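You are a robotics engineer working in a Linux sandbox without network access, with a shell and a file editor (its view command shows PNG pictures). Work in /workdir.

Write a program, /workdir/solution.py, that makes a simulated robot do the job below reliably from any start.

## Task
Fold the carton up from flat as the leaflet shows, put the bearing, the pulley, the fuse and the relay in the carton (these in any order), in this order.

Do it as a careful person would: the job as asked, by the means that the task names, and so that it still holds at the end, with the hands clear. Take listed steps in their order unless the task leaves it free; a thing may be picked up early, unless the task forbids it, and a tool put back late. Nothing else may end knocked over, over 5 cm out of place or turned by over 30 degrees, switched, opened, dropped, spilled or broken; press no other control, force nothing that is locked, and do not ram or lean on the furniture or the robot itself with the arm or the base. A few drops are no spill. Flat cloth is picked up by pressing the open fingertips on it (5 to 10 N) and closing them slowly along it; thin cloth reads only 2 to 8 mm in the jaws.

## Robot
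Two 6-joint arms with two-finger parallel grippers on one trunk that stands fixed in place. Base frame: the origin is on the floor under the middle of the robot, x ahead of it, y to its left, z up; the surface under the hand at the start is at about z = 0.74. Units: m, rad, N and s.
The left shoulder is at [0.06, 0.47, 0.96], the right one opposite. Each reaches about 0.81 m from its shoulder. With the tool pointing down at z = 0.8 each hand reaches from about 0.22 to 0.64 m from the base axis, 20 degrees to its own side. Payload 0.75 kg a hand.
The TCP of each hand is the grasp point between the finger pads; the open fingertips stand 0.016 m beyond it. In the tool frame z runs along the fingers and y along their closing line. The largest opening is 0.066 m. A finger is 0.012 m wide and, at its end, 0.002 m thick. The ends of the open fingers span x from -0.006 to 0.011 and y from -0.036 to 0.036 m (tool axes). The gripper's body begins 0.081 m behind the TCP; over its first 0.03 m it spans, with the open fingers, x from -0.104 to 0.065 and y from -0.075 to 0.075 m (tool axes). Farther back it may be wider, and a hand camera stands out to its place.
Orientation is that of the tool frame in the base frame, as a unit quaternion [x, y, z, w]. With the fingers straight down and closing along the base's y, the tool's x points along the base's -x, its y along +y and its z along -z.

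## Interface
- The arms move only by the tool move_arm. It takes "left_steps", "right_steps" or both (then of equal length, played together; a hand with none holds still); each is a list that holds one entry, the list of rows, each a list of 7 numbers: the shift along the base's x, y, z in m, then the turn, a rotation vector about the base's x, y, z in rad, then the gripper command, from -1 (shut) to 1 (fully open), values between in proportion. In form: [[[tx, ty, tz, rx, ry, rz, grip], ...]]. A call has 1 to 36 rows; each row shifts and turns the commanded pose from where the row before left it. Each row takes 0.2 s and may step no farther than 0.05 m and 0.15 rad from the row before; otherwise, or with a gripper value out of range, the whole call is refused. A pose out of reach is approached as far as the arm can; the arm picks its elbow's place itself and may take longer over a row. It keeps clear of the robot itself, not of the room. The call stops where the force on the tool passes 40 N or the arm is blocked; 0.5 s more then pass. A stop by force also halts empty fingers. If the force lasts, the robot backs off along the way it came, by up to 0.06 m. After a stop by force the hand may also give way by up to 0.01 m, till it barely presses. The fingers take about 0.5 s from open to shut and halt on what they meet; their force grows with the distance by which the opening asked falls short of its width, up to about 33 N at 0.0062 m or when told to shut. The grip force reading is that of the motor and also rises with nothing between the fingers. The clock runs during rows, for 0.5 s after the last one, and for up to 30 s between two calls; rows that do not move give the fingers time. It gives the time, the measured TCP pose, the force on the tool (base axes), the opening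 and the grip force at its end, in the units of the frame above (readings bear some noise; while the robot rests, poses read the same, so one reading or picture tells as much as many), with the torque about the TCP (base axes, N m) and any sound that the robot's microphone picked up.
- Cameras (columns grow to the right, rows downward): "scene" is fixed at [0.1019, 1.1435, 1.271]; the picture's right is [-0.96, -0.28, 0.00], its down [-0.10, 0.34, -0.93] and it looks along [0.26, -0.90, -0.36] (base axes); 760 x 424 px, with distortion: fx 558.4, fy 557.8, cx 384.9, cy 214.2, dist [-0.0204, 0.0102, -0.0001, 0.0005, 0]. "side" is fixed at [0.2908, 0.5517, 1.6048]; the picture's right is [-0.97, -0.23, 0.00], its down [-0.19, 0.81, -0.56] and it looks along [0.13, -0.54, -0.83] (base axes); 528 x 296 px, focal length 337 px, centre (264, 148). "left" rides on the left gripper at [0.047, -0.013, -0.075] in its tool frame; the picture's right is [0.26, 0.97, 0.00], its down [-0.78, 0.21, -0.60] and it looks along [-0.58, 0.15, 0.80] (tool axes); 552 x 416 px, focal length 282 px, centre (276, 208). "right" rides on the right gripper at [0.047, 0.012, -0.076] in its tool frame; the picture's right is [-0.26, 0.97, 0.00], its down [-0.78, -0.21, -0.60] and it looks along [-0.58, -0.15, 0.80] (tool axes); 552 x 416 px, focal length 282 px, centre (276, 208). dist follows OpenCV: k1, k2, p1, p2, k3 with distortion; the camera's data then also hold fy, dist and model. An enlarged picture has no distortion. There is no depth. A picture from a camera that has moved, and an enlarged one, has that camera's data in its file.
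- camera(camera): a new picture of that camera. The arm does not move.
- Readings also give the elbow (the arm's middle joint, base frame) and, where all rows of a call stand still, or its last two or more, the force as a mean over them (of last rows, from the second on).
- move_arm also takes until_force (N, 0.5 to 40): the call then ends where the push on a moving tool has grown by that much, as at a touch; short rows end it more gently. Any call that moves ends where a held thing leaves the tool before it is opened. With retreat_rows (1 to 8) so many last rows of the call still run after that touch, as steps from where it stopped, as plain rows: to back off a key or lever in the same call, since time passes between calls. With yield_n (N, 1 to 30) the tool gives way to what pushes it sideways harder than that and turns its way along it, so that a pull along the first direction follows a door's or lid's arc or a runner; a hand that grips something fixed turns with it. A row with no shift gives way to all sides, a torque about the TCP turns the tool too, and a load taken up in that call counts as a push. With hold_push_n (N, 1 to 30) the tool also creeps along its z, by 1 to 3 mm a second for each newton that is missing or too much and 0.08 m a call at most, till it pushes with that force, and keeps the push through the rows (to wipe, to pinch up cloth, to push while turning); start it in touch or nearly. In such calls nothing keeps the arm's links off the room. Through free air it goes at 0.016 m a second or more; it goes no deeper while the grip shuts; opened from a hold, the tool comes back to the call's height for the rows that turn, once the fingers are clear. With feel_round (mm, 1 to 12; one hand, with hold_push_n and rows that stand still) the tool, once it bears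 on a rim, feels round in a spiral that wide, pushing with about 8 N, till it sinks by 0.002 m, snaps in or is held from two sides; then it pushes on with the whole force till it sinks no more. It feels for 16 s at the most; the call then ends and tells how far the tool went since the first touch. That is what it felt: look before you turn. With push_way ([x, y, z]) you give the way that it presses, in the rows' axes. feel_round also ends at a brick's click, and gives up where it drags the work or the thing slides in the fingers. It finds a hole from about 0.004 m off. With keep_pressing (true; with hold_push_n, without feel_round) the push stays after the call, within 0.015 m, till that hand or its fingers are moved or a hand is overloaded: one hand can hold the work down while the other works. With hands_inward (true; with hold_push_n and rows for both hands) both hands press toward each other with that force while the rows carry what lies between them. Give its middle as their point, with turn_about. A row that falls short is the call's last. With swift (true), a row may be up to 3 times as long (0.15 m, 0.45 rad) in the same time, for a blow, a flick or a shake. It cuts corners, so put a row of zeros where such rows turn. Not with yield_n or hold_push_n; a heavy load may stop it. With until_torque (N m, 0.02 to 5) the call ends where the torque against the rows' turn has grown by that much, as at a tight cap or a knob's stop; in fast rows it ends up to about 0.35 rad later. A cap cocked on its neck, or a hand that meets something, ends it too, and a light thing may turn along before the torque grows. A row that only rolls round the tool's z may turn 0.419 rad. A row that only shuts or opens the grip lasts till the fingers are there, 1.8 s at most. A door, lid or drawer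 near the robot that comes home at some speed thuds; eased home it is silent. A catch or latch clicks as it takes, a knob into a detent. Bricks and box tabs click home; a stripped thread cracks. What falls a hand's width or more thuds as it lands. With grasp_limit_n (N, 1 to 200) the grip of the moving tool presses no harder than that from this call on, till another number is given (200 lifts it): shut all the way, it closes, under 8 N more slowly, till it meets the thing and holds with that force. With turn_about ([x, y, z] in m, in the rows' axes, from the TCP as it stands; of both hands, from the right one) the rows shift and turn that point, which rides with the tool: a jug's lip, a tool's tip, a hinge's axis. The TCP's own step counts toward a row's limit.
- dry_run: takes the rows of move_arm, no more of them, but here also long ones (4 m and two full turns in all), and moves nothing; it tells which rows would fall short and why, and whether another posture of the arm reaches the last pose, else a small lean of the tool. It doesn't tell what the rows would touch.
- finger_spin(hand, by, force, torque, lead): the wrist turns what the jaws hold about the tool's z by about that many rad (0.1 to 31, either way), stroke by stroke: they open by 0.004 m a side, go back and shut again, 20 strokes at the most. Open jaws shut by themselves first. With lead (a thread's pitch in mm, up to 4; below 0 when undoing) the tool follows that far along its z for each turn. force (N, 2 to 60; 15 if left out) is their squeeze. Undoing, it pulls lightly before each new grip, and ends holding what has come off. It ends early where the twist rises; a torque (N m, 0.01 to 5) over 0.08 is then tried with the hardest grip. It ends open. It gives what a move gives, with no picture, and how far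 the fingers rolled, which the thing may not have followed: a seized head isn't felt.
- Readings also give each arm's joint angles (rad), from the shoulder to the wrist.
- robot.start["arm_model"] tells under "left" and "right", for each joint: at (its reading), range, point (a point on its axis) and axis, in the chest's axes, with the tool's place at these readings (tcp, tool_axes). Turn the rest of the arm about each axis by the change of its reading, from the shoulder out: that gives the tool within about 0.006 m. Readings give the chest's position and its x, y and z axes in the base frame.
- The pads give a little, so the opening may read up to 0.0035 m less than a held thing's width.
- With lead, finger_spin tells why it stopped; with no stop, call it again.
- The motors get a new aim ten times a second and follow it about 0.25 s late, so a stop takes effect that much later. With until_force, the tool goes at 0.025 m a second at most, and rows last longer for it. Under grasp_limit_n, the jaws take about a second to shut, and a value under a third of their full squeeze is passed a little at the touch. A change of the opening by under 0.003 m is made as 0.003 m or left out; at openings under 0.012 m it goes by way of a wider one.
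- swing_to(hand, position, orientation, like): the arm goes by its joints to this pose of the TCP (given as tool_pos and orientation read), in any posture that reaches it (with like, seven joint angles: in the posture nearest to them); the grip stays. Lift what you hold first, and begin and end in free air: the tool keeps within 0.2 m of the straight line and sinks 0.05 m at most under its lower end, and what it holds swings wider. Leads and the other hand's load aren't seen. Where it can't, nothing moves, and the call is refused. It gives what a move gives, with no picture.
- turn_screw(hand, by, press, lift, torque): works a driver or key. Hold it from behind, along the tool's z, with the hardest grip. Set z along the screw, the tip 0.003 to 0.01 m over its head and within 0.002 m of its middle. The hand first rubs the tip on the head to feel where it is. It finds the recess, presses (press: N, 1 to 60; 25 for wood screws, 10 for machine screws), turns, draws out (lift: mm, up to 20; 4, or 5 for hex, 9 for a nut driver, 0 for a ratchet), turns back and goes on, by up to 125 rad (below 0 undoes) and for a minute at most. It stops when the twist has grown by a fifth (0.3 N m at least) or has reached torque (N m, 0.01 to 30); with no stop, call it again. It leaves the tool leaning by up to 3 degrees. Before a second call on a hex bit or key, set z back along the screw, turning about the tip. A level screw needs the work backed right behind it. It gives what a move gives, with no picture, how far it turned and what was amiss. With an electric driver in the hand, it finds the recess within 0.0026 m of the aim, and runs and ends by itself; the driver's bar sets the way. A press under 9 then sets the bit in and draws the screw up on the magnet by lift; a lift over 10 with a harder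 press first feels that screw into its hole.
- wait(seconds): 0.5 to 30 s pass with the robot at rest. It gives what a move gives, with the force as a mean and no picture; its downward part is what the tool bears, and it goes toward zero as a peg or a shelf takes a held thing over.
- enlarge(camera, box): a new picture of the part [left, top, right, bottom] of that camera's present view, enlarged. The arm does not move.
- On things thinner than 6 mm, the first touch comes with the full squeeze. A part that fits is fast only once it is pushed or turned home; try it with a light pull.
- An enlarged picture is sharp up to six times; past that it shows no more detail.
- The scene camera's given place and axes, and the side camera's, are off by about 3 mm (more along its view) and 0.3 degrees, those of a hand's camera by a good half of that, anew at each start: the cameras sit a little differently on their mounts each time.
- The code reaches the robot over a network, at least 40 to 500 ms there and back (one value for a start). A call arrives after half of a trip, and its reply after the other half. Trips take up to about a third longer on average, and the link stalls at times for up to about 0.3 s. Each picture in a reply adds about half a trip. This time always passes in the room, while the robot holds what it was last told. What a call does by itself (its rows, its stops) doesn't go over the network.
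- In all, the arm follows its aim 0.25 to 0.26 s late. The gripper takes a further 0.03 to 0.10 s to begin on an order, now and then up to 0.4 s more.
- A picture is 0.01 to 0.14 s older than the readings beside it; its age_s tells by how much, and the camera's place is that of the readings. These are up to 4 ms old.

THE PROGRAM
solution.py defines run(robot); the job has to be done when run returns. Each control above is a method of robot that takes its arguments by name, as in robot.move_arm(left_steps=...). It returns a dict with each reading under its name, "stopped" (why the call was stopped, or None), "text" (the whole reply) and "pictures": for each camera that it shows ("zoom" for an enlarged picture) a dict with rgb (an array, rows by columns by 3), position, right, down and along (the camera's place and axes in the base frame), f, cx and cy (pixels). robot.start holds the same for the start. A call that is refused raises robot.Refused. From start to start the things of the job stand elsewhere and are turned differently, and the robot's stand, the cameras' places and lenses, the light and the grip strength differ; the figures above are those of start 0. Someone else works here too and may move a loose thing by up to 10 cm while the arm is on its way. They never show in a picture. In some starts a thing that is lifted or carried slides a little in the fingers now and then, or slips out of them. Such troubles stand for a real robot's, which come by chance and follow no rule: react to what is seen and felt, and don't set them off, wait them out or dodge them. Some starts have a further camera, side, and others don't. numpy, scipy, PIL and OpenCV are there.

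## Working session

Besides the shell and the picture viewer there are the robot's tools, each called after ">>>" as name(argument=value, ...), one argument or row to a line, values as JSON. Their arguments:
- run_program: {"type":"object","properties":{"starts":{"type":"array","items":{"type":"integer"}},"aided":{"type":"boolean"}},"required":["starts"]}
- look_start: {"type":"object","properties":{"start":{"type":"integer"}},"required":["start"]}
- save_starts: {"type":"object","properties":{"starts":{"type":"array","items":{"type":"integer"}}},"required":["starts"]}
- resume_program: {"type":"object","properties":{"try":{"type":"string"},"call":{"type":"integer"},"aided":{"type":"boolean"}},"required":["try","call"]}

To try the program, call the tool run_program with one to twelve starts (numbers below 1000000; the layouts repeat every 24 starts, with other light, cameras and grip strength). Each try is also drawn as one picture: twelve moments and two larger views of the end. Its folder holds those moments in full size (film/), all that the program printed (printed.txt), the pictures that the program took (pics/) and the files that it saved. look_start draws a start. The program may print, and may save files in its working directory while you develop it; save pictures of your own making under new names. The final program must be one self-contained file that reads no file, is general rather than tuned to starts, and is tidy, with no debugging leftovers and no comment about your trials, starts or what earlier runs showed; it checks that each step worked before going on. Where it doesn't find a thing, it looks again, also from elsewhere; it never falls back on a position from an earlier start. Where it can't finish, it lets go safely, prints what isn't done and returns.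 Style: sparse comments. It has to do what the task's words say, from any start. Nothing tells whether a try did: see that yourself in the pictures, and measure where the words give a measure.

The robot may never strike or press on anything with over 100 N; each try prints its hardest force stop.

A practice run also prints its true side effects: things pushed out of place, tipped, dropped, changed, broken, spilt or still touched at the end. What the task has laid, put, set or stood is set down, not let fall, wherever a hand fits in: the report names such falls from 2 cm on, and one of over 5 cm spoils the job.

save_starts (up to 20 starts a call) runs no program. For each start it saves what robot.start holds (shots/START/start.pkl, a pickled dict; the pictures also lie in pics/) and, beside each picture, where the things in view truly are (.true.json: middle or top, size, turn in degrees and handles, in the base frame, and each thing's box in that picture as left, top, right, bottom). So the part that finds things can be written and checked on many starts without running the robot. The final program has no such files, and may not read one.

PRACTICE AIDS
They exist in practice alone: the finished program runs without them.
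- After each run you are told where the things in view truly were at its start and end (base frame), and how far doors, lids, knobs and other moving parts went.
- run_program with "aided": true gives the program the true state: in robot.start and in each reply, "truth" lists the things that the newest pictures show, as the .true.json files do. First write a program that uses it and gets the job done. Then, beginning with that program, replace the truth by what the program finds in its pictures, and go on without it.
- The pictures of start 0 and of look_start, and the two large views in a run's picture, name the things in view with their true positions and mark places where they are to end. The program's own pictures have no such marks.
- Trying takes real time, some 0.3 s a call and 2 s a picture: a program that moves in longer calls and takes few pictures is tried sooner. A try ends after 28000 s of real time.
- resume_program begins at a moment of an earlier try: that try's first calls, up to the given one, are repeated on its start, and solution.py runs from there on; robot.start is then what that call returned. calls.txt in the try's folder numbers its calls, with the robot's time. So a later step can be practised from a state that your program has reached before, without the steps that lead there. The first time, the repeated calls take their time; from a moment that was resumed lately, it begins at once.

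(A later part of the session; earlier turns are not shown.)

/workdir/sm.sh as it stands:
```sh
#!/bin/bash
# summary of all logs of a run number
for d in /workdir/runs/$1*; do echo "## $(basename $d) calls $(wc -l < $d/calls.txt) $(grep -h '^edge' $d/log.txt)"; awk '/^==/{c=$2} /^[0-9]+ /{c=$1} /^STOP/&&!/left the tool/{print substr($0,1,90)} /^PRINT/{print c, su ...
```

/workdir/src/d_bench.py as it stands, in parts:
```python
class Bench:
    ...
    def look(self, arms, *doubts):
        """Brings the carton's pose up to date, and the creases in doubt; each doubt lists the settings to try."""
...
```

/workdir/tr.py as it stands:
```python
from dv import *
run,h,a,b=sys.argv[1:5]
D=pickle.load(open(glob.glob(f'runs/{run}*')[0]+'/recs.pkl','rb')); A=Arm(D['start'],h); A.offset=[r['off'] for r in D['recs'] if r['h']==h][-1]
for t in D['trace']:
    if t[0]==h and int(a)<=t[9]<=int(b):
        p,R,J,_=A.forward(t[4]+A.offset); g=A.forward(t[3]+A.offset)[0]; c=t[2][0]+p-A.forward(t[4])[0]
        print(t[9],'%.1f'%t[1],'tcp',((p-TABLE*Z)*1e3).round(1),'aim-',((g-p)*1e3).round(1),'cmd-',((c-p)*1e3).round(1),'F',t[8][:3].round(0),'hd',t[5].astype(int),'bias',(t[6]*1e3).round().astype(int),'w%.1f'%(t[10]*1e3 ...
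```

>>> run_program(
  starts=[0,3,5,15,19,21],
  aided=true,
)

```text
start 0: the program ran to its end; ended at 950 s after 510 calls; force stops 0; side effects: none; picture: runs/052_start0/film.png
truly, at the start (base frame, m): carton middle [0.379, 0.028, 0.741], turned -77.0 degrees; bearing middle [0.432, 0.333, 0.75], turned 131.0 degrees; carton inside top [0.383, 0.029, 0.743], turned -77.0 degrees; pulley middle [0.65, 0.175, 0.755], turned 73.0 degrees; fuse middle [0.265, -0.358, 0.754], turned 30.0 degrees; relay middle [0.457, -0.311, 0.756], turned -82.0 degrees; carton left outer wall middle [0.346, 0.171, 0.741], turned to 0.0 degrees (shut 90.0, open 0.0); carton left wall top middle [0.339, 0.203, 0.741], turned to 0.0 degrees (shut 90.0, open 0.0); carton left front ear middle [0.244, 0.15, 0.741], turned to 0.0 degrees (shut 90.0, open 0.0); carton left inner wall middle [0.332, 0.234, 0.741], turned to 0.0 degrees (shut 90.0, open 0.0); carton right front ear middle [0.311, -0.141, 0.741], turned to 0.0 degrees (shut 90.0, open 0.0); carton left back ear middle [0.447, 0.197, 0.741], turned to 0.0 degrees (shut 90.0, open 0.0); carton front wall middle [0.276, 0.004, 0.741], turned to 0.0 degrees (shut 90.0, open 0.0); carton right outer wall middle [0.412, -0.116, 0.741], turned to 0.0 degrees (shut 90.0, open 0.0); carton right wall top middle [0.419, -0.148, 0.741], turned to 0.0 degrees (shut 90.0, open 0.0); carton right inner wall middle [0.426, -0.179, 0.741], turned to 0.0 degrees (shut 90.0, open 0.0)
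truly, at the end (base frame, m): carton middle [0.398, -0.021, 0.741], turned -95.0 degrees; bearing middle [0.423, 0.424, 0.75], turned 131.0 degrees; carton inside top [0.402, -0.021, 0.743], turned -95.0 degrees; pulley middle [0.65, 0.175, 0.755], turned 73.0 degrees; fuse middle [0.244, -0.403, 0.754], turned 45.0 degrees; relay middle [0.451, -0.437, 0.756], turned -82.0 degrees; carton right inner wall middle [0.382, -0.198, 0.781], turned to 1.4 degrees (shut 90.0, open 0.0); carton right wall top middle [0.382, -0.196, 0.749], turned to 82.6 degrees (shut 90.0, open 0.0); carton left wall top middle [0.409, 0.094, 0.8], turned to 88.5 degrees (shut 90.0, open 0.0); carton right outer wall middle [0.384, -0.167, 0.743], turned to 3.7 degrees (shut 90.0, open 0.0); carton right front ear middle [0.343, -0.14, 0.77], turned to 74.4 degrees (shut 90.0, open 0.0); carton left outer wall middle [0.409, 0.097, 0.771], turned to 89.5 degrees (shut 90.0, open 0.0); carton right back ear middle [0.428, -0.143, 0.768], turned to 82.2 degrees (shut 90.0, open 0.0); carton left inner wall middle [0.408, 0.09, 0.771], turned to 90.8 degrees (shut 90.0, open 0.0); carton left back ear middle [0.45, 0.09, 0.768], turned to 89.7 degrees (shut 90.0, open 0.0); carton left front ear middle [0.367, 0.098, 0.77], turned to 89.6 degrees (shut 90.0, open 0.0)
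truly, parts that move: carton left outer wall turns from 90 (shut) to 0 (open) degrees: 0 at the start, -0.1 to 91.4 on the way, 89.5 at the end; carton left wall top turns from 90 (shut) to 0 (open) degrees: 0 at the start, 0 to 98.8 on the way, 88.5 at the end; carton left front ear turns from 90 (shut) to 0 (open) degrees: 0 at the start, -76.3 to 100.5 on the way, 89.6 at the end; carton left inner wall turns from 90 (shut) to 0 (open) degrees: 0 at the start, -0.4 to 111.6 on the way, 90.8 at the end; carton right front ear turns from 90 (shut) to 0 (open) degrees: 0 at the start, -76.3 to 109.2 on the way, 74.4 at the end; carton left back ear turns from 90 (shut) to 0 (open) degrees: 0 at the start, -72.1 to 99.7 on the way, 89.7 at the end; carton front wall turns from 90 (shut) to 0 (open) degrees: 0 at the start, 0 to 160.7 on the way, 89.6 at the end; carton right outer wall turns from 90 (shut) to 0 (open) degrees: 0 at the start, -2 to 34.6 on the way, 3.7 at the end
Trying to move the fuse aside: the jaws missed the fuse.
Trying to roll the right end over: the tabs did not click home.
Trying to roll the right end over: a fingertip found nothing to stand on.
Trying to roll the right end over: a fingertip found nothing to stand on.
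Trying to roll the right end over: a fingertip found nothing to stand on.
Trying to roll the right end over: the carton is not where it was looked for.
Not done: roll the right end over; put the bearing in the carton; put the pulley in the carton; put the relay in the carton; put the fuse in the carton

start 3: the program ran to its end; ended at 751 s after 384 calls; force stops 1, the hardest at 40 N; side effects: none; picture: runs/052_start3/film.png
truly, at the start (base frame, m): carton middle [0.465, -0.056, 0.741], turned -57.0 degrees; bearing middle [0.389, 0.422, 0.75], turned -73.0 degrees; carton inside top [0.468, -0.054, 0.743], turned -57.0 degrees; pulley middle [0.404, 0.302, 0.755], turned 175.0 degrees; fuse middle [0.515, -0.346, 0.754], turned -17.0 degrees; relay middle [0.548, -0.439, 0.756], turned -1.0 degrees; carton left wall top middle [0.368, 0.096, 0.741], turned to 0.0 degrees (shut 90.0, open 0.0); carton left inner wall middle [0.351, 0.122, 0.741], turned to 0.0 degrees (shut 90.0, open 0.0); carton left outer wall middle [0.385, 0.068, 0.741], turned to 0.0 degrees (shut 90.0, open 0.0); carton front wall middle [0.376, -0.113, 0.741], turned to 0.0 degrees (shut 90.0, open 0.0); carton left front ear middle [0.296, 0.014, 0.741], turned to 0.0 degrees (shut 90.0, open 0.0); carton left back ear middle [0.472, 0.126, 0.741], turned to 0.0 degrees (shut 90.0, open 0.0); carton right front ear middle [0.457, -0.238, 0.741], turned to 0.0 degrees (shut 90.0, open 0.0); carton right outer wall middle [0.544, -0.18, 0.741], turned to 0.0 degrees (shut 90.0, open 0.0); carton back wall middle [0.554, 0.001, 0.741], turned to 0.0 degrees (shut 90.0, open 0.0); carton right wall top middle [0.561, -0.208, 0.741], turned to 0.0 degrees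 (shut 90.0, open 0.0)
truly, at the end (base frame, m): carton middle [0.4, 0.002, 0.741], turned -89.0 degrees; bearing middle [0.389, 0.422, 0.75], turned -73.0 degrees; carton inside top [0.404, 0.002, 0.743], turned -89.0 degrees; pulley middle [0.503, 0.424, 0.755], turned 174.0 degrees; fuse middle [0.416, -0.425, 0.754], turned -18.0 degrees; relay middle [0.548, -0.439, 0.756], turned -1.0 degrees; carton right inner wall middle [0.404, -0.173, 0.784], turned to 3.9 degrees (shut 90.0, open 0.0); carton right wall top middle [0.404, -0.174, 0.752], turned to 81.8 degrees (shut 90.0, open 0.0); carton left wall top middle [0.397, 0.117, 0.799], turned to 90.5 degrees (shut 90.0, open 0.0); carton right outer wall middle [0.404, -0.146, 0.745], turned to 6.5 degrees (shut 90.0, open 0.0); carton right front ear middle [0.361, -0.117, 0.769], turned to 84.8 degrees (shut 90.0, open 0.0); carton right back ear middle [0.446, -0.118, 0.77], turned to 80.1 degrees (shut 90.0, open 0.0); carton left outer wall middle [0.397, 0.12, 0.771], turned to 89.5 degrees (shut 90.0, open 0.0); carton left inner wall middle [0.397, 0.113, 0.771], turned to 88.8 degrees (shut 90.0, open 0.0); carton left front ear middle [0.356, 0.116, 0.768], turned to 89.7 degrees (shut 90.0, open 0.0); carton left back ear middle [0.44, 0.118, 0.77], turned to 89.6 degrees (shut 90.0, open 0.0)
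truly, parts that move: carton left wall top turns from 90 (shut) to 0 (open) degrees: 0 at the start, -0.3 to 99 on the way, 90.5 at the end; carton left inner wall turns from 90 (shut) to 0 (open) degrees: 0 at the start, 0 to 111.8 on the way, 88.8 at the end; carton left outer wall turns from 90 (shut) to 0 (open) degrees: 0 at the start, -0.1 to 91.1 on the way, 89.5 at the end; carton front wall turns from 90 (shut) to 0 (open) degrees: 0 at the start, 0 to 157.7 on the way, 90.1 at the end; carton left front ear turns from 90 (shut) to 0 (open) degrees: 0 at the start, -69.9 to 97 on the way, 89.7 at the end; carton left back ear turns from 90 (shut) to 0 (open) degrees: 0 at the start, -67.1 to 96.7 on the way, 89.6 at the end; carton right front ear turns from 90 (shut) to 0 (open) degrees: 0 at the start, -69.9 to 102.9 on the way, 84.8 at the end; carton right outer wall turns from 90 (shut) to 0 (open) degrees: 0 at the start, -2.5 to 30.6 on the way, 6.5 at the end
Trying to raise the front wall: stopped in row 2 (left hand): the force on the tool passed its limit at 40 N (the readings are from after the stop).
Trying to fold the right ears in: an ear still stands out.
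Trying to roll the right end over: the carton is not where it was looked for.
Trying to roll the right end over: the carton is not where it was looked for.
Trying to roll the right end over: the carton is not where it was looked for.
Trying to roll the right end over: the carton is not where it was looked for.
Trying to roll the right end over: the carton is not where it was looked for.
Not done: roll the right end over; put the bearing in the carton; put the pulley in the carton; put the relay in the carton; put the fuse in the carton

start 5: the program ran to its end; ended at 628 s after 362 calls; force stops 0; side effects: none; picture: runs/052_start5/film.png
truly, at the start (base frame, m): carton middle [0.46, 0.031, 0.741], turned -97.0 degrees; bearing middle [0.559, 0.384, 0.75], turned 68.0 degrees; carton inside top [0.464, 0.03, 0.743], turned -97.0 degrees; pulley middle [0.34, 0.299, 0.755], turned -3.0 degrees; fuse middle [0.496, -0.313, 0.754], turned -29.0 degrees; relay middle [0.734, -0.326, 0.756], turned 86.0 degrees; carton left front ear middle [0.376, 0.193, 0.741], turned to 0.0 degrees (shut 90.0, open 0.0); carton front wall middle [0.355, 0.045, 0.741], turned to 0.0 degrees (shut 90.0, open 0.0); carton right front ear middle [0.337, -0.104, 0.741], turned to 0.0 degrees (shut 90.0, open 0.0); carton left outer wall middle [0.479, 0.177, 0.741], turned to 0.0 degrees (shut 90.0, open 0.0); carton left wall top middle [0.483, 0.209, 0.741], turned to 0.0 degrees (shut 90.0, open 0.0); carton left inner wall middle [0.487, 0.241, 0.741], turned to 0.0 degrees (shut 90.0, open 0.0); carton right outer wall middle [0.441, -0.115, 0.741], turned to 0.0 degrees (shut 90.0, open 0.0); carton right wall top middle [0.436, -0.147, 0.741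], turned to 0.0 degrees (shut 90.0, open 0.0); carton right inner wall middle [0.432, -0.179, 0.741], turned to 0.0 degrees (shut 90.0, open 0.0); carton left back ear middle [0.583, 0.166, 0.741], turned to 0.0 degrees (shut 90.0, open 0.0)
truly, at the end (base frame, m): carton middle [0.389, 0.004, 0.741], turned -87.0 degrees; bearing middle [0.559, 0.384, 0.75], turned 68.0 degrees; carton inside top [0.393, 0.005, 0.743], turned -87.0 degrees; pulley middle [0.333, 0.417, 0.755], turned -4.0 degrees; fuse middle [0.489, -0.431, 0.754], turned -29.0 degrees; relay middle [0.734, -0.326, 0.756], turned 86.0 degrees; carton left wall top middle [0.379, 0.16, 0.79], turned to 33.7 degrees (shut 90.0, open 0.0); carton left inner wall middle [0.381, 0.135, 0.807], turned to 67.2 degrees (shut 90.0, open 0.0); carton right inner wall middle [0.401, -0.207, 0.743], turned to 0.9 degrees (shut 90.0, open 0.0); carton right wall top middle [0.399, -0.175, 0.742], turned to 0.8 degrees (shut 90.0, open 0.0); carton left outer wall middle [0.38, 0.141, 0.764], turned to 50.6 degrees (shut 90.0, open 0.0); carton left back ear middle [0.426, 0.125, 0.772], turned to 84.1 degrees (shut 90.0, open 0.0); carton right front ear middle [0.351, -0.12, 0.772], turned to 79.0 degrees (shut 90.0, open 0.0); carton right outer wall middle [0.397, -0.143, 0.742], turned to 0.1 degrees (shut 90.0, open 0.0); carton left front ear middle [0.337, 0.12, 0.772], turned to 83.4 degrees (shut 90.0, open 0.0); carton right back ear middle [0.44, -0.114, 0.772], turned to 78.8 degrees (shut 90.0, open 0.0)
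truly, parts that move: carton left front ear turns from 90 (shut) to 0 (open) degrees: 0 at the start, -74.7 to 105.6 on the way, 83.4 at the end; carton front wall turns from 90 (shut) to 0 (open) degrees: 0 at the start, -0.1 to 160.5 on the way, 84.9 at the end; carton right front ear turns from 90 (shut) to 0 (open) degrees: 0 at the start, -74.7 to 80.2 on the way, 79 at the end; carton left outer wall turns from 90 (shut) to 0 (open) degrees: 0 at the start, -0.3 to 92.4 on the way, 50.6 at the end; carton left wall top turns from 90 (shut) to 0 (open) degrees: 0 at the start, -0.1 to 62.6 on the way, 33.7 at the end; carton left inner wall turns from 90 (shut) to 0 (open) degrees: 0 at the start, -0.2 to 119.8 on the way, 67.2 at the end; carton right outer wall turns from 90 (shut) to 0 (open) degrees: 0 at the start, -2.1 to 0.7 on the way, 0.1 at the end; carton right wall top turns from 90 (shut) to 0 (open) degrees: 0 at the start, 0 to 1.1 on the way, 0.8 at the end
Trying to raise the front wall: the ear slipped off the finger.
Trying to fold the left ears in: an ear still stands out.
Trying to fold the right ears in: an ear still stands out.
Trying to roll the left end over: the carton is not where it was looked for.
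Trying to roll the left end over: the carton is not where it was looked for.
Trying to roll the left end over: the carton is not where it was looked for.
Trying to roll the left end over: the carton is not where it was looked for.
Trying to roll the left end over: the carton is not where it was looked for.
Not done: roll the left end over; roll the right end over; put the bearing in the carton; put the pulley in the carton; put the relay in the carton; put the fuse in the carton

start 15: the program ran to its end; ended at 434 s after 277 calls; force stops 0; side effects: none; picture: runs/052_start15/film.png
truly, at the start (base frame, m): carton middle [0.499, 0.077, 0.741], turned 75.0 degrees; bearing middle [0.62, 0.459, 0.75], turned -21.0 degrees; carton inside top [0.495, 0.078, 0.743], turned 75.0 degrees; pulley middle [0.442, 0.319, 0.755], turned -48.0 degrees; fuse middle [0.479, -0.253, 0.754], turned 83.0 degrees; relay middle [0.698, -0.187, 0.756], turned -131.0 degrees; carton right back ear middle [0.436, 0.248, 0.741], turned to 0.0 degrees (shut 90.0, open 0.0); carton right inner wall middle [0.553, 0.281, 0.741], turned to 0.0 degrees (shut 90.0, open 0.0); carton right wall top middle [0.545, 0.251, 0.741], turned to 0.0 degrees (shut 90.0, open 0.0); carton right outer wall middle [0.536, 0.219, 0.741], turned to 0.0 degrees (shut 90.0, open 0.0); carton left back ear middle [0.36, -0.041, 0.741], turned to 0.0 degrees (shut 90.0, open 0.0); carton right front ear middle [0.638, 0.195, 0.741], turned to 0.0 degrees (shut 90.0, open 0.0); carton back wall middle [0.397, 0.103, 0.741], turned to 0.0 degrees (shut 90.0, open 0.0); carton left inner wall middle [0.445, -0.128, 0.741], turned to 0.0 degrees (shut 90.0, open 0.0); carton left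 wall top middle [0.453, -0.097, 0.741], turned to 0.0 degrees (shut 90.0, open 0.0); carton left outer wall middle [0.461, -0.066, 0.741], turned to 0.0 degrees (shut 90.0, open 0.0)
truly, at the end (base frame, m): carton middle [0.404, -0.005, 0.742], turned 90.0 degrees; bearing middle [0.62, 0.459, 0.75], turned -21.0 degrees; carton inside top [0.4, -0.005, 0.743], turned 90.0 degrees; pulley middle [0.435, 0.421, 0.755], turned -48.0 degrees; fuse middle [0.475, -0.43, 0.754], turned 82.0 degrees; relay middle [0.698, -0.187, 0.756], turned -131.0 degrees; carton left inner wall middle [0.403, -0.217, 0.742], turned to 0.7 degrees (shut 90.0, open 0.0); carton right inner wall middle [0.405, 0.206, 0.742], turned to -0.0 degrees (shut 90.0, open 0.0); carton left wall top middle [0.403, -0.185, 0.742], turned to 0.7 degrees (shut 90.0, open 0.0); carton right wall top middle [0.405, 0.175, 0.742], turned to 1.0 degrees (shut 90.0, open 0.0); carton left outer wall middle [0.403, -0.153, 0.742], turned to -0.0 degrees (shut 90.0, open 0.0); carton left back ear middle [0.303, -0.148, 0.767], turned to -35.2 degrees (shut 90.0, open 0.0); carton right outer wall middle [0.405, 0.142, 0.742], turned to -0.0 degrees (shut 90.0, open 0.0); carton right back ear middle [0.305, 0.138, 0.767], turned to -35.3 degrees (shut 90.0, open 0.0); carton left front ear middle [0.507, -0.155, 0.742], turned to 0.1 degrees (shut 90.0, open 0.0); carton right front ear middle [0.509, 0.144, 0.742], turned to 0.5 degrees (shut 90.0, open 0.0)
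truly, parts that move: carton right back ear turns from 90 (shut) to 0 (open) degrees: 0 at the start, -74.3 to 0.7 on the way, -35.3 at the end; carton right inner wall turns from 90 (shut) to 0 (open) degrees: 0 at the start, 0 to 0 on the way, -0 at the end; carton right wall top turns from 90 (shut) to 0 (open) degrees: 0 at the start, 0 to 1 on the way, 1 at the end; carton right outer wall turns from 90 (shut) to 0 (open) degrees: 0 at the start, -0.1 to 0.9 on the way, -0 at the end; carton left back ear turns from 90 (shut) to 0 (open) degrees: 0 at the start, -74.3 to 48 on the way, -35.2 at the end; carton right front ear turns from 90 (shut) to 0 (open) degrees: 0 at the start, 0 to 1.2 on the way, 0.5 at the end; carton back wall turns from 90 (shut) to 0 (open) degrees: 0 at the start, -0.1 to 160.4 on the way, 84.1 at the end; carton left inner wall turns from 90 (shut) to 0 (open) degrees: 0 at the start, 0 to 0.7 on the way, 0.7 at the end
Trying to move the relay aside: the relay is not to be seen.
Trying to move the relay aside: the relay is not to be seen.
Trying to move the relay aside: the relay is not to be seen.
Trying to raise the front wall: the ear slipped off the finger.
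Trying to raise the front wall: the ear slipped off the finger.
Trying to raise the back wall: the carton is not where it was looked for.
Trying to raise the back wall: the carton is not where it was looked for.
Trying to raise the back wall: the carton is not where it was looked for.
Trying to raise the back wall: the carton is not where it was looked for.
Trying to raise the back wall: the carton is not where it was looked for.
Not done: raise the back wall; fold the left ears in; fold the right ears in; roll the left end over; roll the right end over; put the bearing in the carton; put the pulley in the carton; put the relay in the carton; put the fuse in the carton

start 19: the program ran to its end; ended at 200 s after 150 calls; force stops 0; side effects: none; picture: runs/052_start19/film.png
truly, at the start (base frame, m): carton middle [0.363, -0.002, 0.741], turned -58.0 degrees; bearing middle [0.414, 0.478, 0.75], turned -147.0 degrees; carton inside top [0.366, 0.0, 0.743], turned -58.0 degrees; pulley middle [0.295, 0.298, 0.755], turned -58.0 degrees; fuse middle [0.586, -0.299, 0.754], turned -26.0 degrees; relay middle [0.422, -0.449, 0.756], turned -137.0 degrees; carton left outer wall middle [0.285, 0.123, 0.741], turned to 0.0 degrees (shut 90.0, open 0.0); carton right front ear middle [0.354, -0.184, 0.741], turned to 0.0 degrees (shut 90.0, open 0.0); carton left back ear middle [0.372, 0.18, 0.741], turned to 0.0 degrees (shut 90.0, open 0.0); carton left wall top middle [0.268, 0.15, 0.741], turned to 0.0 degrees (shut 90.0, open 0.0); carton right outer wall middle [0.441, -0.127, 0.741], turned to 0.0 degrees (shut 90.0, open 0.0); carton right wall top middle [0.458, -0.155, 0.741], turned to 0.0 degrees (shut 90.0, open 0.0); carton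 left inner wall middle [0.251, 0.178, 0.741], turned to 0.0 degrees (shut 90.0, open 0.0); carton right inner wall middle [0.475, -0.182, 0.741], turned to 0.0 degrees (shut 90.0, open 0.0); carton back wall middle [0.452, 0.054, 0.741], turned to 0.0 degrees (shut 90.0, open 0.0); carton left front ear middle [0.195, 0.07, 0.741], turned to 0.0 degrees (shut 90.0, open 0.0)
truly, at the end (base frame, m): carton middle [0.362, -0.003, 0.742], turned -59.0 degrees; bearing middle [0.414, 0.478, 0.75], turned -147.0 degrees; carton inside top [0.366, 0.0, 0.743], turned -59.0 degrees; pulley middle [0.308, 0.543, 0.755], turned -55.0 degrees; fuse middle [0.581, -0.43, 0.754], turned -26.0 degrees; relay middle [0.422, -0.449, 0.756], turned -137.0 degrees; carton left back ear middle [0.373, 0.179, 0.742], turned to 0.0 degrees (shut 90.0, open 0.0); carton right inner wall middle [0.473, -0.183, 0.742], turned to 0.1 degrees (shut 90.0, open 0.0); carton right wall top middle [0.456, -0.156, 0.742], turned to 1.2 degrees (shut 90.0, open 0.0); carton right outer wall middle [0.439, -0.128, 0.742], turned to -0.0 degrees (shut 90.0, open 0.0); carton right front ear middle [0.351, -0.185, 0.742], turned to 0.3 degrees (shut 90.0, open 0.0); carton left wall top middle [0.269, 0.151, 0.742], turned to -0.0 degrees (shut 90.0, open 0.0); carton left inner wall middle [0.252, 0.178, 0.742], turned to -0.0 degrees (shut 90.0, open 0.0); carton left outer wall middle [0.285, 0.123, 0.742], turned to 0.0 degrees (shut 90.0, open 0.0); carton right back ear middle [0.529, -0.076, 0.742], turned to 0.3 degrees (shut 90.0, open 0.0); carton back wall middle [0.453, 0.053, 0.742], turned to 0.0 degrees (shut 90.0, open 0.0)
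truly, parts that move: carton left outer wall turns from 90 (shut) to 0 (open) degrees: 0 at the start, 0 to 0.1 on the way, 0 at the end; carton right front ear turns from 90 (shut) to 0 (open) degrees: 0 at the start, 0 to 0.3 on the way, 0.3 at the end; carton left back ear turns from 90 (shut) to 0 (open) degrees: 0 at the start, 0 to 0.1 on the way, 0 at the end; carton left wall top turns from 90 (shut) to 0 (open) degrees: 0 at the start, 0 to 0 on the way, -0 at the end; carton right outer wall turns from 90 (shut) to 0 (open) degrees: 0 at the start, -0.1 to 0 on the way, -0 at the end; carton right wall top turns from 90 (shut) to 0 (open) degrees: 0 at the start, 0 to 1.2 on the way, 1.2 at the end; carton left inner wall turns from 90 (shut) to 0 (open) degrees: 0 at the start, 0 to 0 on the way, -0 at the end; carton right inner wall turns from 90 (shut) to 0 (open) degrees: 0 at the start, 0 to 0.1 on the way, 0.1 at the end
Trying to raise the front wall: a fingertip found nothing to stand on.
Trying to raise the front wall: a fingertip found nothing to stand on.
Trying to raise the front wall: a fingertip found nothing to stand on.
Trying to raise the front wall: a fingertip found nothing to stand on.
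Trying to raise the front wall: a fingertip found nothing to stand on.
Not done: raise the front wall; raise the back wall; fold the left ears in; fold the right ears in; roll the left end over; roll the right end over; put the bearing in the carton; put the pulley in the carton; put the relay in the carton; put the fuse in the carton

start 21: the program ran to its end; ended at 210 s after 152 calls; force stops 0; side effects: none; picture: runs/052_start21/film.png
truly, at the start (base frame, m): carton middle [0.356, 0.002, 0.741], turned 58.0 degrees; bearing middle [0.26, 0.397, 0.75], turned 109.0 degrees; carton inside top [0.353, 0.004, 0.743], turned 58.0 degrees; pulley middle [0.345, 0.313, 0.755], turned -39.0 degrees; fuse middle [0.264, -0.28, 0.754], turned -62.0 degrees; relay middle [0.624, -0.345, 0.756], turned -46.0 degrees; carton right back ear middle [0.348, 0.184, 0.741], turned to 0.0 degrees (shut 90.0, open 0.0); carton left outer wall middle [0.278, -0.123, 0.741], turned to 0.0 degrees (shut 90.0, open 0.0); carton left front ear middle [0.365, -0.18, 0.741], turned to 0.0 degrees (shut 90.0, open 0.0); carton left wall top middle [0.261, -0.15, 0.741], turned to 0.0 degrees (shut 90.0, open 0.0); carton left inner wall middle [0.244, -0.177, 0.741], turned to 0.0 degrees (shut 90.0, open 0.0); carton back wall middle [0.267, 0.058, 0.741], turned to 0.0 degrees (shut 90.0, open 0.0); carton right outer wall middle [0.435, 0.127, 0.741], turned to 0.0 degrees (shut 90.0, open 0.0); carton right wall top middle [0.452, 0.154, 0.741], turned to 0.0 degrees (shut 90.0, open 0.0); carton right inner wall middle [0.469, 0.181, 0.741], turned to 0.0 degrees (shut 90.0, open 0.0); carton left back ear middle [0.188, -0.069, 0.741], turned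 to 0.0 degrees (shut 90.0, open 0.0)
truly, at the end (base frame, m): carton middle [0.364, -0.003, 0.742], turned 57.0 degrees; bearing middle [0.26, 0.397, 0.75], turned 109.0 degrees; carton inside top [0.36, -0.001, 0.743], turned 57.0 degrees; pulley middle [0.366, 0.426, 0.755], turned -40.0 degrees; fuse middle [0.306, -0.425, 0.754], turned -62.0 degrees; relay middle [0.624, -0.345, 0.756], turned -46.0 degrees; carton left front ear middle [0.368, -0.185, 0.742], turned to 0.0 degrees (shut 90.0, open 0.0); carton right inner wall middle [0.48, 0.174, 0.742], turned to 0.0 degrees (shut 90.0, open 0.0); carton right wall top middle [0.462, 0.147, 0.742], turned to 1.1 degrees (shut 90.0, open 0.0); carton right back ear middle [0.359, 0.179, 0.742], turned to 0.1 degrees (shut 90.0, open 0.0); carton right outer wall middle [0.445, 0.12, 0.742], turned to -0.0 degrees (shut 90.0, open 0.0); carton left wall top middle [0.265, -0.153, 0.742], turned to -0.0 degrees (shut 90.0, open 0.0); carton left inner wall middle [0.247, -0.18, 0.742], turned to -0.0 degrees (shut 90.0, open 0.0); carton left outer wall middle [0.282, -0.126, 0.742], turned to 0.0 degrees (shut 90.0, open 0.0); carton right front ear middle [0.533, 0.065, 0.742], turned to 0.1 degrees (shut 90.0, open 0.0); carton front wall middle [0.452, -0.061, 0.742], turned to 0.0 degrees (shut 90.0, open 0.0)
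truly, parts that move: carton right back ear turns from 90 (shut) to 0 (open) degrees: 0 at the start, 0 to 0.1 on the way, 0.1 at the end; carton left outer wall turns from 90 (shut) to 0 (open) degrees: 0 at the start, 0 to 0 on the way, 0 at the end; carton left front ear turns from 90 (shut) to 0 (open) degrees: 0 at the start, 0 to 0 on the way, 0 at the end; carton left wall top turns from 90 (shut) to 0 (open) degrees: 0 at the start, 0 to 0 on the way, -0 at the end; carton left inner wall turns from 90 (shut) to 0 (open) degrees: 0 at the start, 0 to 0 on the way, -0 at the end; carton back wall turns from 90 (shut) to 0 (open) degrees: 0 at the start, 0 to 0.1 on the way, 0.1 at the end; carton right outer wall turns from 90 (shut) to 0 (open) degrees: 0 at the start, -0.1 to 0 on the way, -0 at the end; carton right wall top turns from 90 (shut) to 0 (open) degrees: 0 at the start, 0 to 1.2 on the way, 1.1 at the end
Trying to raise the front wall: a fingertip found nothing to stand on.
Trying to raise the front wall: a fingertip found nothing to stand on.
Trying to raise the front wall: a fingertip found nothing to stand on.
Trying to raise the front wall: a fingertip found nothing to stand on.
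Trying to raise the front wall: a fingertip found nothing to stand on.
Not done: raise the front wall; raise the back wall; fold the left ears in; fold the right ears in; roll the left end over; roll the right end over; put the bearing in the carton; put the pulley in the carton; put the relay in the carton; put the fuse in the carton
```

```bash
cd /workdir; ./sm.sh 052
```

```text
## 052_start0 calls 510 edge 0.204
61 move the fuse aside: the jaws missed the fuse.
341 roll the right end over: the tabs did not click home.
375 roll the right end over: a fingertip found nothing to stand on.
419 roll the right end over: a fingertip found nothing to stand on.
462 roll the right end over: a fingertip found nothing to stand on.
503 roll the right end over: the carton is not where it was looked for.
503 Not done: roll the right end over; put the bearing in the carton; put the pulley in the carton; put the relay in the carton; put t
## 052_start15 calls 277 edge 0.336
66 move the relay aside: the relay is not to be seen.
92 move the relay aside: the relay is not to be seen.
118 move the relay aside: the relay is not to be seen.
163 raise the front wall: the ear slipped off the finger.
191 raise the front wall: the ear slipped off the finger.
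245 raise the back wall: the carton is not where it was looked for.
245 raise the back wall: the carton is not where it was looked for.
245 raise the back wall: the carton is not where it was looked for.
245 raise the back wall: the carton is not where it was looked for.
245 raise the back wall: the carton is not where it was looked for.
245 Not done: raise the back wall; fold the left ears in; fold the right ears in; roll the left end over; roll the right end over; put
## 052_start19 calls 150 edge 0.208
66 raise the front wall: a fingertip found nothing to stand on.
83 raise the front wall: a fingertip found nothing to stand on.
100 raise the front wall: a fingertip found nothing to stand on.
117 raise the front wall: a fingertip found nothing to stand on.
134 raise the front wall: a fingertip found nothing to stand on.
134 Not done: raise the front wall; raise the back wall; fold the left ears in; fold the right ears in; roll the left end over; roll t
## 052_start21 calls 152 edge 0.208
68 raise the front wall: a fingertip found nothing to stand on.
85 raise the front wall: a fingertip found nothing to stand on.
102 raise the front wall: a fingertip found nothing to stand on.
119 raise the front wall: a fingertip found nothing to stand on.
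136 raise the front wall: a fingertip found nothing to stand on.
136 Not done: raise the front wall; raise the back wall; fold the left ears in; fold the right ears in; roll the left end over; roll t
## 052_start3 calls 384 edge 0.24
STOP 126 stopped in row 2 (left hand): the force on the tool passed its limit at 40 N (the
110 raise the front wall: stopped in row 2 (left hand): the force on the tool passed its limit at 40 N 
223 fold the right ears in: an ear still stands out.
327 roll the right end over: the carton is not where it was looked for.
327 roll the right end over: the carton is not where it was looked for.
367 roll the right end over: the carton is not where it was looked for.
367 roll the right end over: the carton is not where it was looked for.
367 roll the right end over: the carton is not where it was looked for.
367 Not done: roll the right end over; put the bearing in the carton; put the pulley in the carton; put the relay in the carton; put t
## 052_start5 calls 362 edge 0.288
96 raise the front wall: the ear slipped off the finger.
210 fold the left ears in: an ear still stands out.
234 fold the right ears in: an ear still stands out.
289 roll the left end over: the carton is not where it was looked for.
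306 roll the left end over: the carton is not where it was looked for.
322 roll the left end over: the carton is not where it was looked for.
338 roll the left end over: the carton is not where it was looked for.
355 roll the left end over: the carton is not where it was looked for.
355 Not done: roll the left end over; roll the right end over; put the bearing in the carton; put the pulley in the carton; put the re
```

```bash
cd /workdir
f(){ sed 's/, / /g; s/[lr][bf]e=[-0-9]* \?//g' runs/052_start$1/log.txt | sed -n "/== .* roll the $2/,\$p" | awk '/look/{n++} 1' | grep -vE '\[85 |push_wall|press|STOP' | head -$3 | cut -c1-125; }; f 0 right 28; echo; f 3 right 26; echo; f 5 left 32
```

```text
== 288 roll the right end over
291 look lr [396 -2] -0.3 z0.8 q0.96 n456 row=0 rwt=4 riw=-5 | c=[400 -3] 0 bw=88 fw=88 liw=88 low=90 lwt=91 
291 look lr [396 -2] -0.2 z0.8 q0.96 n453 | c=[400 -3] 0 
295 look r [397 -3] -0.4 z1.0 q0.93 n200 rwt=1 | c=[401 -3] 0 bw=88 fw=88 liw=88 low=90 lwt=91 
  plant [248 -3 0] ground -0.5 F 21
    [238 0 0] at [240 -2 0] w66 [-8 -14 12] 18 
    [234 0 26] at [236 -1 23] w66 [-1 -8 -6] 17 riw=7 row=4 rwt=8
    [228 0 39] at [232 -1 34] w66 [0 -9 -5] 14 riw=11 row=6 rwt=11
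    [217 0 52] at [223 -1 46] w66 [0 -7 -3] 14 riw=15 row=4 rwt=26
    [197 0 57] at [194 -1 61] w66 [-7 -9 12] 13 rwt=61 row=0
    [258 0 38] at [259 -1 37] w66 [8 4 -4] 15 rwt=28 riw=0
303 lift_flap right  | 
305 look r [398 1] -0.2 z0.3 q0.81 n206 rwt=28 | c=[402 -5] 0 bw=88 fw=88 liw=88 low=90 lwt=91 rwt=28
313 look r [398 1] -1.3 z0.2 q0.80 n184 fw=89 bw=89 | c=[402 -5] -1 bw=91 fw=91 liw=89 low=90 lwt=91 rwt=27
    [228 0 17] at [238 3 15] w14 [-9 -9 6] 12 rwt=26
    [191 0 73] at [190 -1 71] w50 [2 0 1] 13 bw=89 fw=89 lwt=90 riw=9 row=17 rwt=56
    [98 0 86] at [107 8 86] w66 [-6 -11 5] 13 riw=7 row=35 rwt=111
    [71 0 76] at [88 21 84] w62 [-8 -20 19] 13 row=26 rwt=123 riw=0
    [68 0 58] at [84 21 64] w57 [-3 -11 7] 15 row=21 rwt=124
    [71 0 36] at [77 3 32] w48 [-5 -8 4] 14 riw=7 row=7 rwt=149
    [87 0 16] at [89 2 17] w31 [-5 -7 5] 14 rwt=156 row=0
    rock [105 18] lean 8 w3.0 [9 7 1] row=4 rwt=83 riw=0
    rock [105 15] lean -4 w2.3 [-6 -9 8] fw=91 liw=90 
    rock [106 15] lean -8 w3.0 [-8 -11 8] 
    rock [106 15] lean -12 w4.9 [-10 -14 7] 
    rock [107 15] lean -16 w7.0 [-10 -14 7] 
    rock [107 15] lean -18 w8.0 [-9 -15 9] 
    rock [103 14] lean -18 w33.1 [-7 -10 2] 

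== 285 roll the right end over
288 look lr [392 -6] 1.9 z0.5 q0.93 n502 row=-1 rwt=3 riw=-5 | c=[396 -7] 2 bw=88 fw=88 liw=87 low=90 lwt=92 
288 look lr [392 -6] 1.9 z0.5 q0.93 n501 | c=[396 -7] 2 
292 look r [393 -8] 2.1 z0.6 q0.93 n233 rwt=-0 | c=[397 -8] 2 bw=88 fw=88 liw=87 low=90 lwt=92 
  plant [244 -1 0] ground -0.7 F 17
    [238 0 0] at [240 -1 0] w66 [-5 -12 7] 16 
    [234 0 27] at [234 2 27] w66 [-1 -8 -5] 13 riw=10 row=4 rwt=10
    [228 0 39] at [230 2 37] w66 [0 -10 -6] 13 riw=13 row=6 rwt=14
    [217 0 52] at [218 1 49] w66 [1 -6 -4] 12 riw=16 rwt=32 row=0
    [197 0 57] at [193 1 61] w66 [-5 -8 7] 12 rwt=61
    [258 0 38] at [256 3 39] w66 [2 1 4] 12 rwt=27 riw=0
301 lift_flap right  | 
303 look r [394 -6] 2.4 z0.1 q0.93 n234 rwt=29 | c=[399 -8] 3 bw=88 fw=88 liw=87 low=90 lwt=92 rwt=27
311 look r [394 -5] 1.5 z-0.0 q0.85 n222 fw=90 bw=89 | c=[399 -8] 2 bw=91 fw=91 liw=88 low=90 lwt=92 rwt=27
    [227 0 18] at [235 2 17] w14 [-9 -9 7] 13 riw=3 rwt=26
    [191 0 73] at [189 -1 73] w49 [7 2 -8] 10 bw=89 fw=89 riw=11 row=17 rwt=54
    [98 0 86] at [109 8 88] w66 [-5 -10 5] 12 lwt=91 row=31 rwt=96
    [71 0 76] at [86 19 88] w62 [-9 -19 20] 11 riw=4 row=27 rwt=119
    [68 0 58] at [81 20 70] w55 [-8 -16 21] 12 row=28
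    [71 0 36] at [76 3 32] w48 [-6 -9 4] 12 riw=10 row=7 rwt=147
    [87 0 16] at [89 2 18] w30 [-5 -8 4] 12 rwt=153 row=0
    rock [105 18] lean 8 w3.2 [8 6 -1] liw=89 row=7 rwt=82 riw=0
    rock [105 17] lean -4 w2.5 [-9 -10 8] 
    rock [107 15] lean -8 w3.2 [-9 -14 7] 
    rock [107 15] lean -12 w5.2 [-10 -15 7] 
    rock [109 15] lean -15 w6.8 [-10 -16 7] 

== 245 roll the left end over
248 look lr [391 -5] 0.2 z0.6 q0.87 n317 low=-1 lwt=7 liw=-6 | c=[392 -12] 0 bw=78 fw=79 
248 look lr [391 -5] 0.2 z0.6 q0.87 n317 | c=[392 -12] 0 
253 look l [392 -3] 0.3 z0.5 q0.79 n148 lwt=2 | c=[392 -11] 0 bw=78 fw=79 
  plant [248 -4 0] ground 0.4 F 20
    [238 0 0] at [237 -4 0] w66 [-6 11 9] 21 
    [234 0 26] at [234 -3 23] w66 [-2 9 -6] 21 liw=7 low=4 lwt=7
    [228 0 39] at [230 -3 35] w66 [-2 8 -4] 20 liw=10 low=6 lwt=11
    [217 0 52] at [221 -2 46] w66 [0 7 -3] 20 liw=15 low=3 lwt=25
    [197 0 57] at [194 -2 60] w66 [-8 11 11] 18 liw=28 lwt=46 low=0
    [258 0 38] at [258 1 38] w66 [8 -5 -4] 18 liw=9 lwt=19
262 lift_flap left  | 
264 look l [393 -5] 0.4 z0.3 q0.76 n136 lwt=24 | c=[393 -11] -1 bw=78 fw=79 liw=9 lwt=19 
272 look l [392 -7] 1.7 z-0.2 q0.70 n132 fw=85 bw=84 | c=[392 -10] 1 bw=86 fw=86 liw=9 lwt=19 
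    [230 0 13] at [237 0 11] w14 [-9 8 6] 17 lwt=18
    [191 0 73] at [189 0 72] w49 [2 0 1] 19 liw=21 low=20 lwt=39
    [98 0 86] at [98 3 89] w66 [-6 5 5] 17 bw=81 fw=81 liw=22 low=77 lwt=44
    [71 0 76] at [72 3 79] w63 [-6 11 8] 18 liw=23 low=92 lwt=46
    [68 0 58] at [70 6 61] w55 [-8 10 9] 17 liw=31 lwt=60
    [71 0 36] at [72 8 47] w49 [-11 16 23] 15 liw=87 lwt=26
    [87 0 16] at [92 4 17] w30 [-2 4 5] 16 bw=83 fw=83 liw=100 low=89 lwt=57
    rock [114 16] lean 7 w9.0 [9 -4 -1] bw=84 fw=84 liw=120 low=90 lwt=60 
    rock [115 15] lean -5 w8.6 [-9 14 10] liw=119 lwt=61
    rock [115 15] lean -8 w10.1 [-12 18 8] liw=118
    rock [116 15] lean -12 w13.4 [-10 19 8] lwt=62
    rock [117 14] lean -16 w16.6 [-10 20 7] 
    rock [118 14] lean -19 w19.7 [-10 21 6] liw=117 lwt=63
    rock [113 13] lean -20 w33.6 [-10 15 0] liw=113 lwt=53
    rock [103 17] lean 1 w33.0 [10 -10 -5] liw=107 low=88 lwt=47
289 roll_end left  | 
PRINT Trying to roll the left end over: the carton is not where it was looked for.
298 look lr [388 -10] -3.5 z0.7 q0.70 n212 low=95 lwt=77 liw=99 | c=[388 -17] -4 bw=84 fw=84 liw=68 low=51 lwt=34 
```

```bash
cd /workdir
g(){ sed 's/, / /g' runs/052_start$1/log.txt | sed -n "$2" | cut -c1-140; }; g 19 '/== .* raise the front/,/PRINT/p'; python3 tr.py 052_start19 left 68 78 | cut -c1-100 | sed -n '1p;2p;4p;8p'; python3 tr.py 052_start19 right 68 78 | cut -c1-100| sed -n '1p;2p;4p;8p'; echo; g 0 '/== .* move the fuse/,/== .* raise/p'; echo; g 15 '/survey/p' | head -3;  g 15 '/confirm relay/p' | head -2; g 15 '/== .* raise the front/,/pull_wall/p' | grep -v press; g 5 '/== .* raise the front/,/PRINT/p' | tail -11; g 5 '/== .* fold the left/,/== .* roll/p' | grep look;  g 3 '/== .* fold the right/,/== .* roll/p' | grep look
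```

```text
== 63 raise the front wall
66 look lr [358 -1] 31.9 z0.1 q0.95 n352 fw=0 rfe=-0 lfe=0 | c=[363 -2] 32 
66 look lr [358 -1] 31.9 z0.1 q0.94 n352 | c=[363 -2] 32 
PRINT Trying to raise the front wall: a fingertip found nothing to stand on.
68 100.4 tcp [264.4 132.7  30.8] aim- [-1.1  0.3 -8.9] cmd- [-1.9  2.7 -9.6] F [ 0. -2.  3.] hd [ 1 
69 101.2 tcp [264.4 132.9  30.6] aim- [-1.1  0.1 -8.7] cmd- [ -4.    6.2 -13.8] F [ 1. -2.  4.] hd [
71 102.8 tcp [264.2 133.2  30.3] aim- [-0.9 -0.2 -8.4] cmd- [ -8.2  13.5 -22.2] F [ 0. -2.  3.] hd [
75 105.9 tcp [264.1 133.7  30. ] aim- [-0.8 -0.7 -8.1] cmd- [-17.   28.7 -38.1] F [ 1. -2.  2.] hd [
68 100.4 tcp [ 434.1 -144.5   22.9] aim- [ 1.8 -0.2 -1. ] cmd- [ 2.1 -0.1 -0.6] F [1. 1. 3.] hd [ 1 
69 101.2 tcp [ 433.4 -145.1   20.3] aim- [2.5 0.4 1.6] cmd- [ 0.1 -2.1 -4.2] F [5. 2. 8.] hd [ 1  1 
71 102.8 tcp [ 433.4 -145.2   20.1] aim- [2.5 0.5 1.8] cmd- [ -5.1  -6.9 -15.5] F [ 1.  1. 16.] hd [
75 105.9 tcp [ 433.4 -145.2   20.1] aim- [2.5 0.5 1.8] cmd- [ -5.1  -6.9 -15.5] F [ 1.  1. 16.] hd [

== 59 move the fuse aside
61 confirm fuse [262 -356] 30 | [265 -358 754] 30
PRINT Trying to move the fuse aside: the jaws missed the fuse.
72 confirm fuse [241 -401] 45 | [244 -403 754] 45
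== 72 raise the front wall

25 survey b0.89[61 46] p0.87[44 32] f0.87[48 -25] b0.85[61 46] p0.78[44 32] b0.78[61 46]
51 survey p0.97[43 42] b0.88[61 46] f0.86[48 -25] b0.86[61 46] b0.80[61 46] p0.74[43 42]
66 survey p0.96[43 42] f0.94[48 -25] p0.89[43 42] b0.89[61 46] f0.85[48 -25] b0.75[61 46]
== 136 raise the front wall
139 look lr [495 80] -14.3 z0.1 q0.96 n415 fw=-0 rfe=0 lfe=0 | c=[499 77] -15 
139 look lr [495 80] -14.3 z0.1 q0.96 n415 | c=[499 77] -15 
148 look lr [456 8] -3.3 z0.2 q0.90 n362 | c=[460 4] -4 
154 look r [457 6] -3.3 z0.3 q0.89 n172 | c=[460 4] -4 
  plant [196 -102 0] ground 0.1 F 13
    [186 -100 0] at [185 -103 1] w66 [-9 -16 6] 20 
    [184 -100 17] at [183 -102 15] w66 [-1 -8 -6] 19 rfe=11
    [179 -100 31] at [167 -109 31] w66 [0 0 -6] 21 rfe=0
    [168 -100 48] at [159 -109 45] w66 [-1 0 -7] 18 
    [205 -100 40] at [204 -100 40] w66 [8 6 -4] 21 
161 lift_ear right -1  | 
163 look r [457 7] -3.2 z0.2 q0.90 n174 rfe=0 | c=[461 4] -4 
PRINT Trying to raise the front wall: the ear slipped off the finger.
169 look lr [458 8] -3.2 z0.2 q0.91 n355 fw=-0 rfe=-1 lfe=-1 | c=[461 4] -4 
169 look lr [458 8] -3.2 z0.2 q0.92 n355 | c=[461 4] -4 
177 look lr [451 -1] 0.2 z0.2 q0.88 n352 | c=[454 -4] 0 
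182 look r [451 -2] 0.3 z0.3 q0.87 n173 | c=[455 -5] 0 
  plant [194 -102 0] ground -0.1 F 13
    [186 -100 0] at [185 -104 1] w66 [-9 -15 6] 17 
    [184 -100 17] at [183 -103 15] w66 [-1 -10 -6] 18 rfe=11
    [179 -100 31] at [180 -103 27] w66 [-1 -8 -5] 18 rfe=22
    [168 -100 48] at [157 -109 45] w66 [0 0 -6] 16 rfe=7
    [205 -100 40] at [203 -100 39] w66 [8 6 -5] 15 
189 lift_ear right -1  | 
191 look r [452 -2] 0.3 z0.2 q0.89 n168 rfe=0 | c=[455 -5] 0 rfe=7
PRINT Trying to raise the front wall: the ear slipped off the finger.
197 look lr [453 -1] 0.4 z0.2 q0.87 n349 fw=0 rfe=6 lfe=-1 | c=[456 -5] 0 rfe=7
197 look lr [453 -1] 0.4 z0.2 q0.87 n349 | c=[456 -5] 0 
202 look r [453 -3] 0.4 z0.2 q0.89 n164 | c=[457 -6] 0 
  plant [195 -104 0] ground -0.1 F 18
    [186 -100 0] at [183 -103 0] w66 [-9 -14 7] 17 
    [184 -100 17] at [176 -102 19] w66 [-1 -7 -3] 17 rfe=24
    [179 -100 31] at [167 -107 32] w66 [0 0 -7] 17 rfe=37
    [168 -100 48] at [158 -108 45] w66 [0 0 -8] 15 rfe=48
    [205 -100 40] at [205 -100 39] w66 [8 6 -5] 15 rfe=20
209 lift_ear right -1  | 
211 look r [453 -4] 0.3 z0.2 q0.87 n173 rfe=17 | c=[457 -6] 0 rfe=20
    [166 -105 7] at [166 -105 7] w66 [-5 -4 4] 15 
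217 pull_wall right -1  | fw=15 rfe=24
  press l z5.5 F[-5 7 19] r0.38
87 look r [428 -2] -0.5 z0.2 q0.92 n186 | c=[428 -9] -1 
  plant [194 -103 0] ground 1.3 F 14
    [186 -100 0] at [187 -103 0] w66 [-9 -17 7] 15 
    [184 -100 17] at [184 -100 16] w66 [-1 -10 -6] 14 rfe=13
    [179 -100 31] at [180 -101 30] w66 [0 -7 -5] 13 rfe=24
    [168 -100 48] at [169 -101 47] w66 [-2 -10 0] 10 rfe=40
    [205 -100 40] at [204 -101 40] w65 [7 6 -4] 9 rfe=15
94 lift_ear right -1  | 
96 look r [430 0] 0.0 z0.2 q0.92 n176 rfe=0 | c=[430 -7] -1 rfe=15
PRINT Trying to raise the front wall: the ear slipped off the finger.
199 look lr [386 -5] 0.2 z1.3 q0.83 n442 lfe=-34 lbe=-32 fw=86 bw=84 | c=[386 -12] 0 bw=85 fw=84 lbe=-33 lfe=-35 rbe=-35 rfe=-36
199 look lr [386 -5] 0.2 z1.3 q0.83 n443 | c=[386 -12] 0 
204 look l [386 -5] 0.1 z0.8 q0.76 n212 | c=[386 -12] 0 
210 look l [387 -4] 0.1 z0.8 q0.79 n211 lfe=15 lbe=90 | c=[387 -11] 0 bw=83 fw=79 lbe=79 lfe=79 rbe=-34 rfe=-36
216 look lr [388 -4] 0.2 z1.1 q0.82 n397 lfe=80 lbe=84 fw=79 bw=82 | c=[389 -11] 0 bw=83 fw=79 lbe=79 lfe=79 rbe=-34 rfe=-36
216 look lr [388 -4] 0.2 z1.1 q0.82 n397 | c=[389 -11] 0 
221 look l [388 -3] 0.1 z0.7 q0.79 n207 | c=[389 -10] 0 
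221 look l [388 -3] 0.1 z0.7 q0.79 n208 lfe=80 lbe=90 | c=[389 -10] 0 bw=83 fw=79 lbe=79 lfe=79 rbe=-34 rfe=-36
224 look lr [389 -3] 0.2 z1.1 q0.81 n388 rfe=-28 rbe=-33 fw=80 bw=82 | c=[389 -10] 0 bw=83 fw=79 lbe=79 lfe=79 rbe=-34 rfe=-36
224 look lr [389 -3] 0.2 z1.1 q0.81 n389 | c=[389 -10] 0 
228 look r [389 -3] 0.2 z0.6 q0.87 n154 | c=[389 -11] 0 
234 look r [391 -5] -0.1 z0.6 q0.96 n144 rfe=21 rbe=87 | c=[390 -12] 0 bw=78 fw=79 lbe=79 lfe=79 rbe=80 rfe=80
240 look lr [391 -4] 0.2 z0.4 q0.88 n323 rfe=74 rbe=80 fw=79 bw=76 | c=[391 -12] 0 bw=78 fw=79 lbe=79 lfe=79 rbe=80 rfe=80
240 look lr [391 -4] 0.2 z0.4 q0.88 n323 | c=[391 -12] 0 
245 look r [392 -6] 0.1 z0.4 q0.93 n143 | c=[392 -13] 0 
245 look r [392 -6] 0.1 z0.4 q0.93 n143 rfe=75 rbe=87 | c=[392 -13] 0 bw=78 fw=79 lbe=79 lfe=79 rbe=80 rfe=80
212 look lr [388 -4] 1.4 z0.9 q0.94 n474 rfe=-35 rbe=-35 fw=82 bw=82 | c=[392 -4] 2 bw=83 fw=83 lbe=79 lfe=80 rbe=-35 rfe=-36
212 look lr [388 -4] 1.4 z0.9 q0.94 n473 | c=[392 -4] 2 
217 look r [389 -5] 1.4 z0.5 q0.97 n198 | c=[393 -4] 2 
223 look r [389 -6] 1.3 z0.4 q0.99 n175 rfe=17 rbe=83 | c=[393 -5] 2 bw=79 fw=81 lbe=79 lfe=80 rbe=80 rfe=80
229 look lr [390 -6] 1.3 z0.1 q0.98 n401 rfe=73 rbe=83 fw=80 bw=77 | c=[394 -5] 2 bw=79 fw=81 lbe=79 lfe=80 rbe=80 rfe=80
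229 look lr [390 -6] 1.4 z0.1 q0.98 n401 | c=[394 -5] 2 
234 look r [390 -8] 1.5 z0.0 q0.99 n181 | c=[395 -6] 2 
234 look r [390 -8] 1.5 z0.0 q0.99 n181 rfe=75 rbe=89 | c=[395 -6] 2 bw=79 fw=81 lbe=79 lfe=80 rbe=80 rfe=80
```

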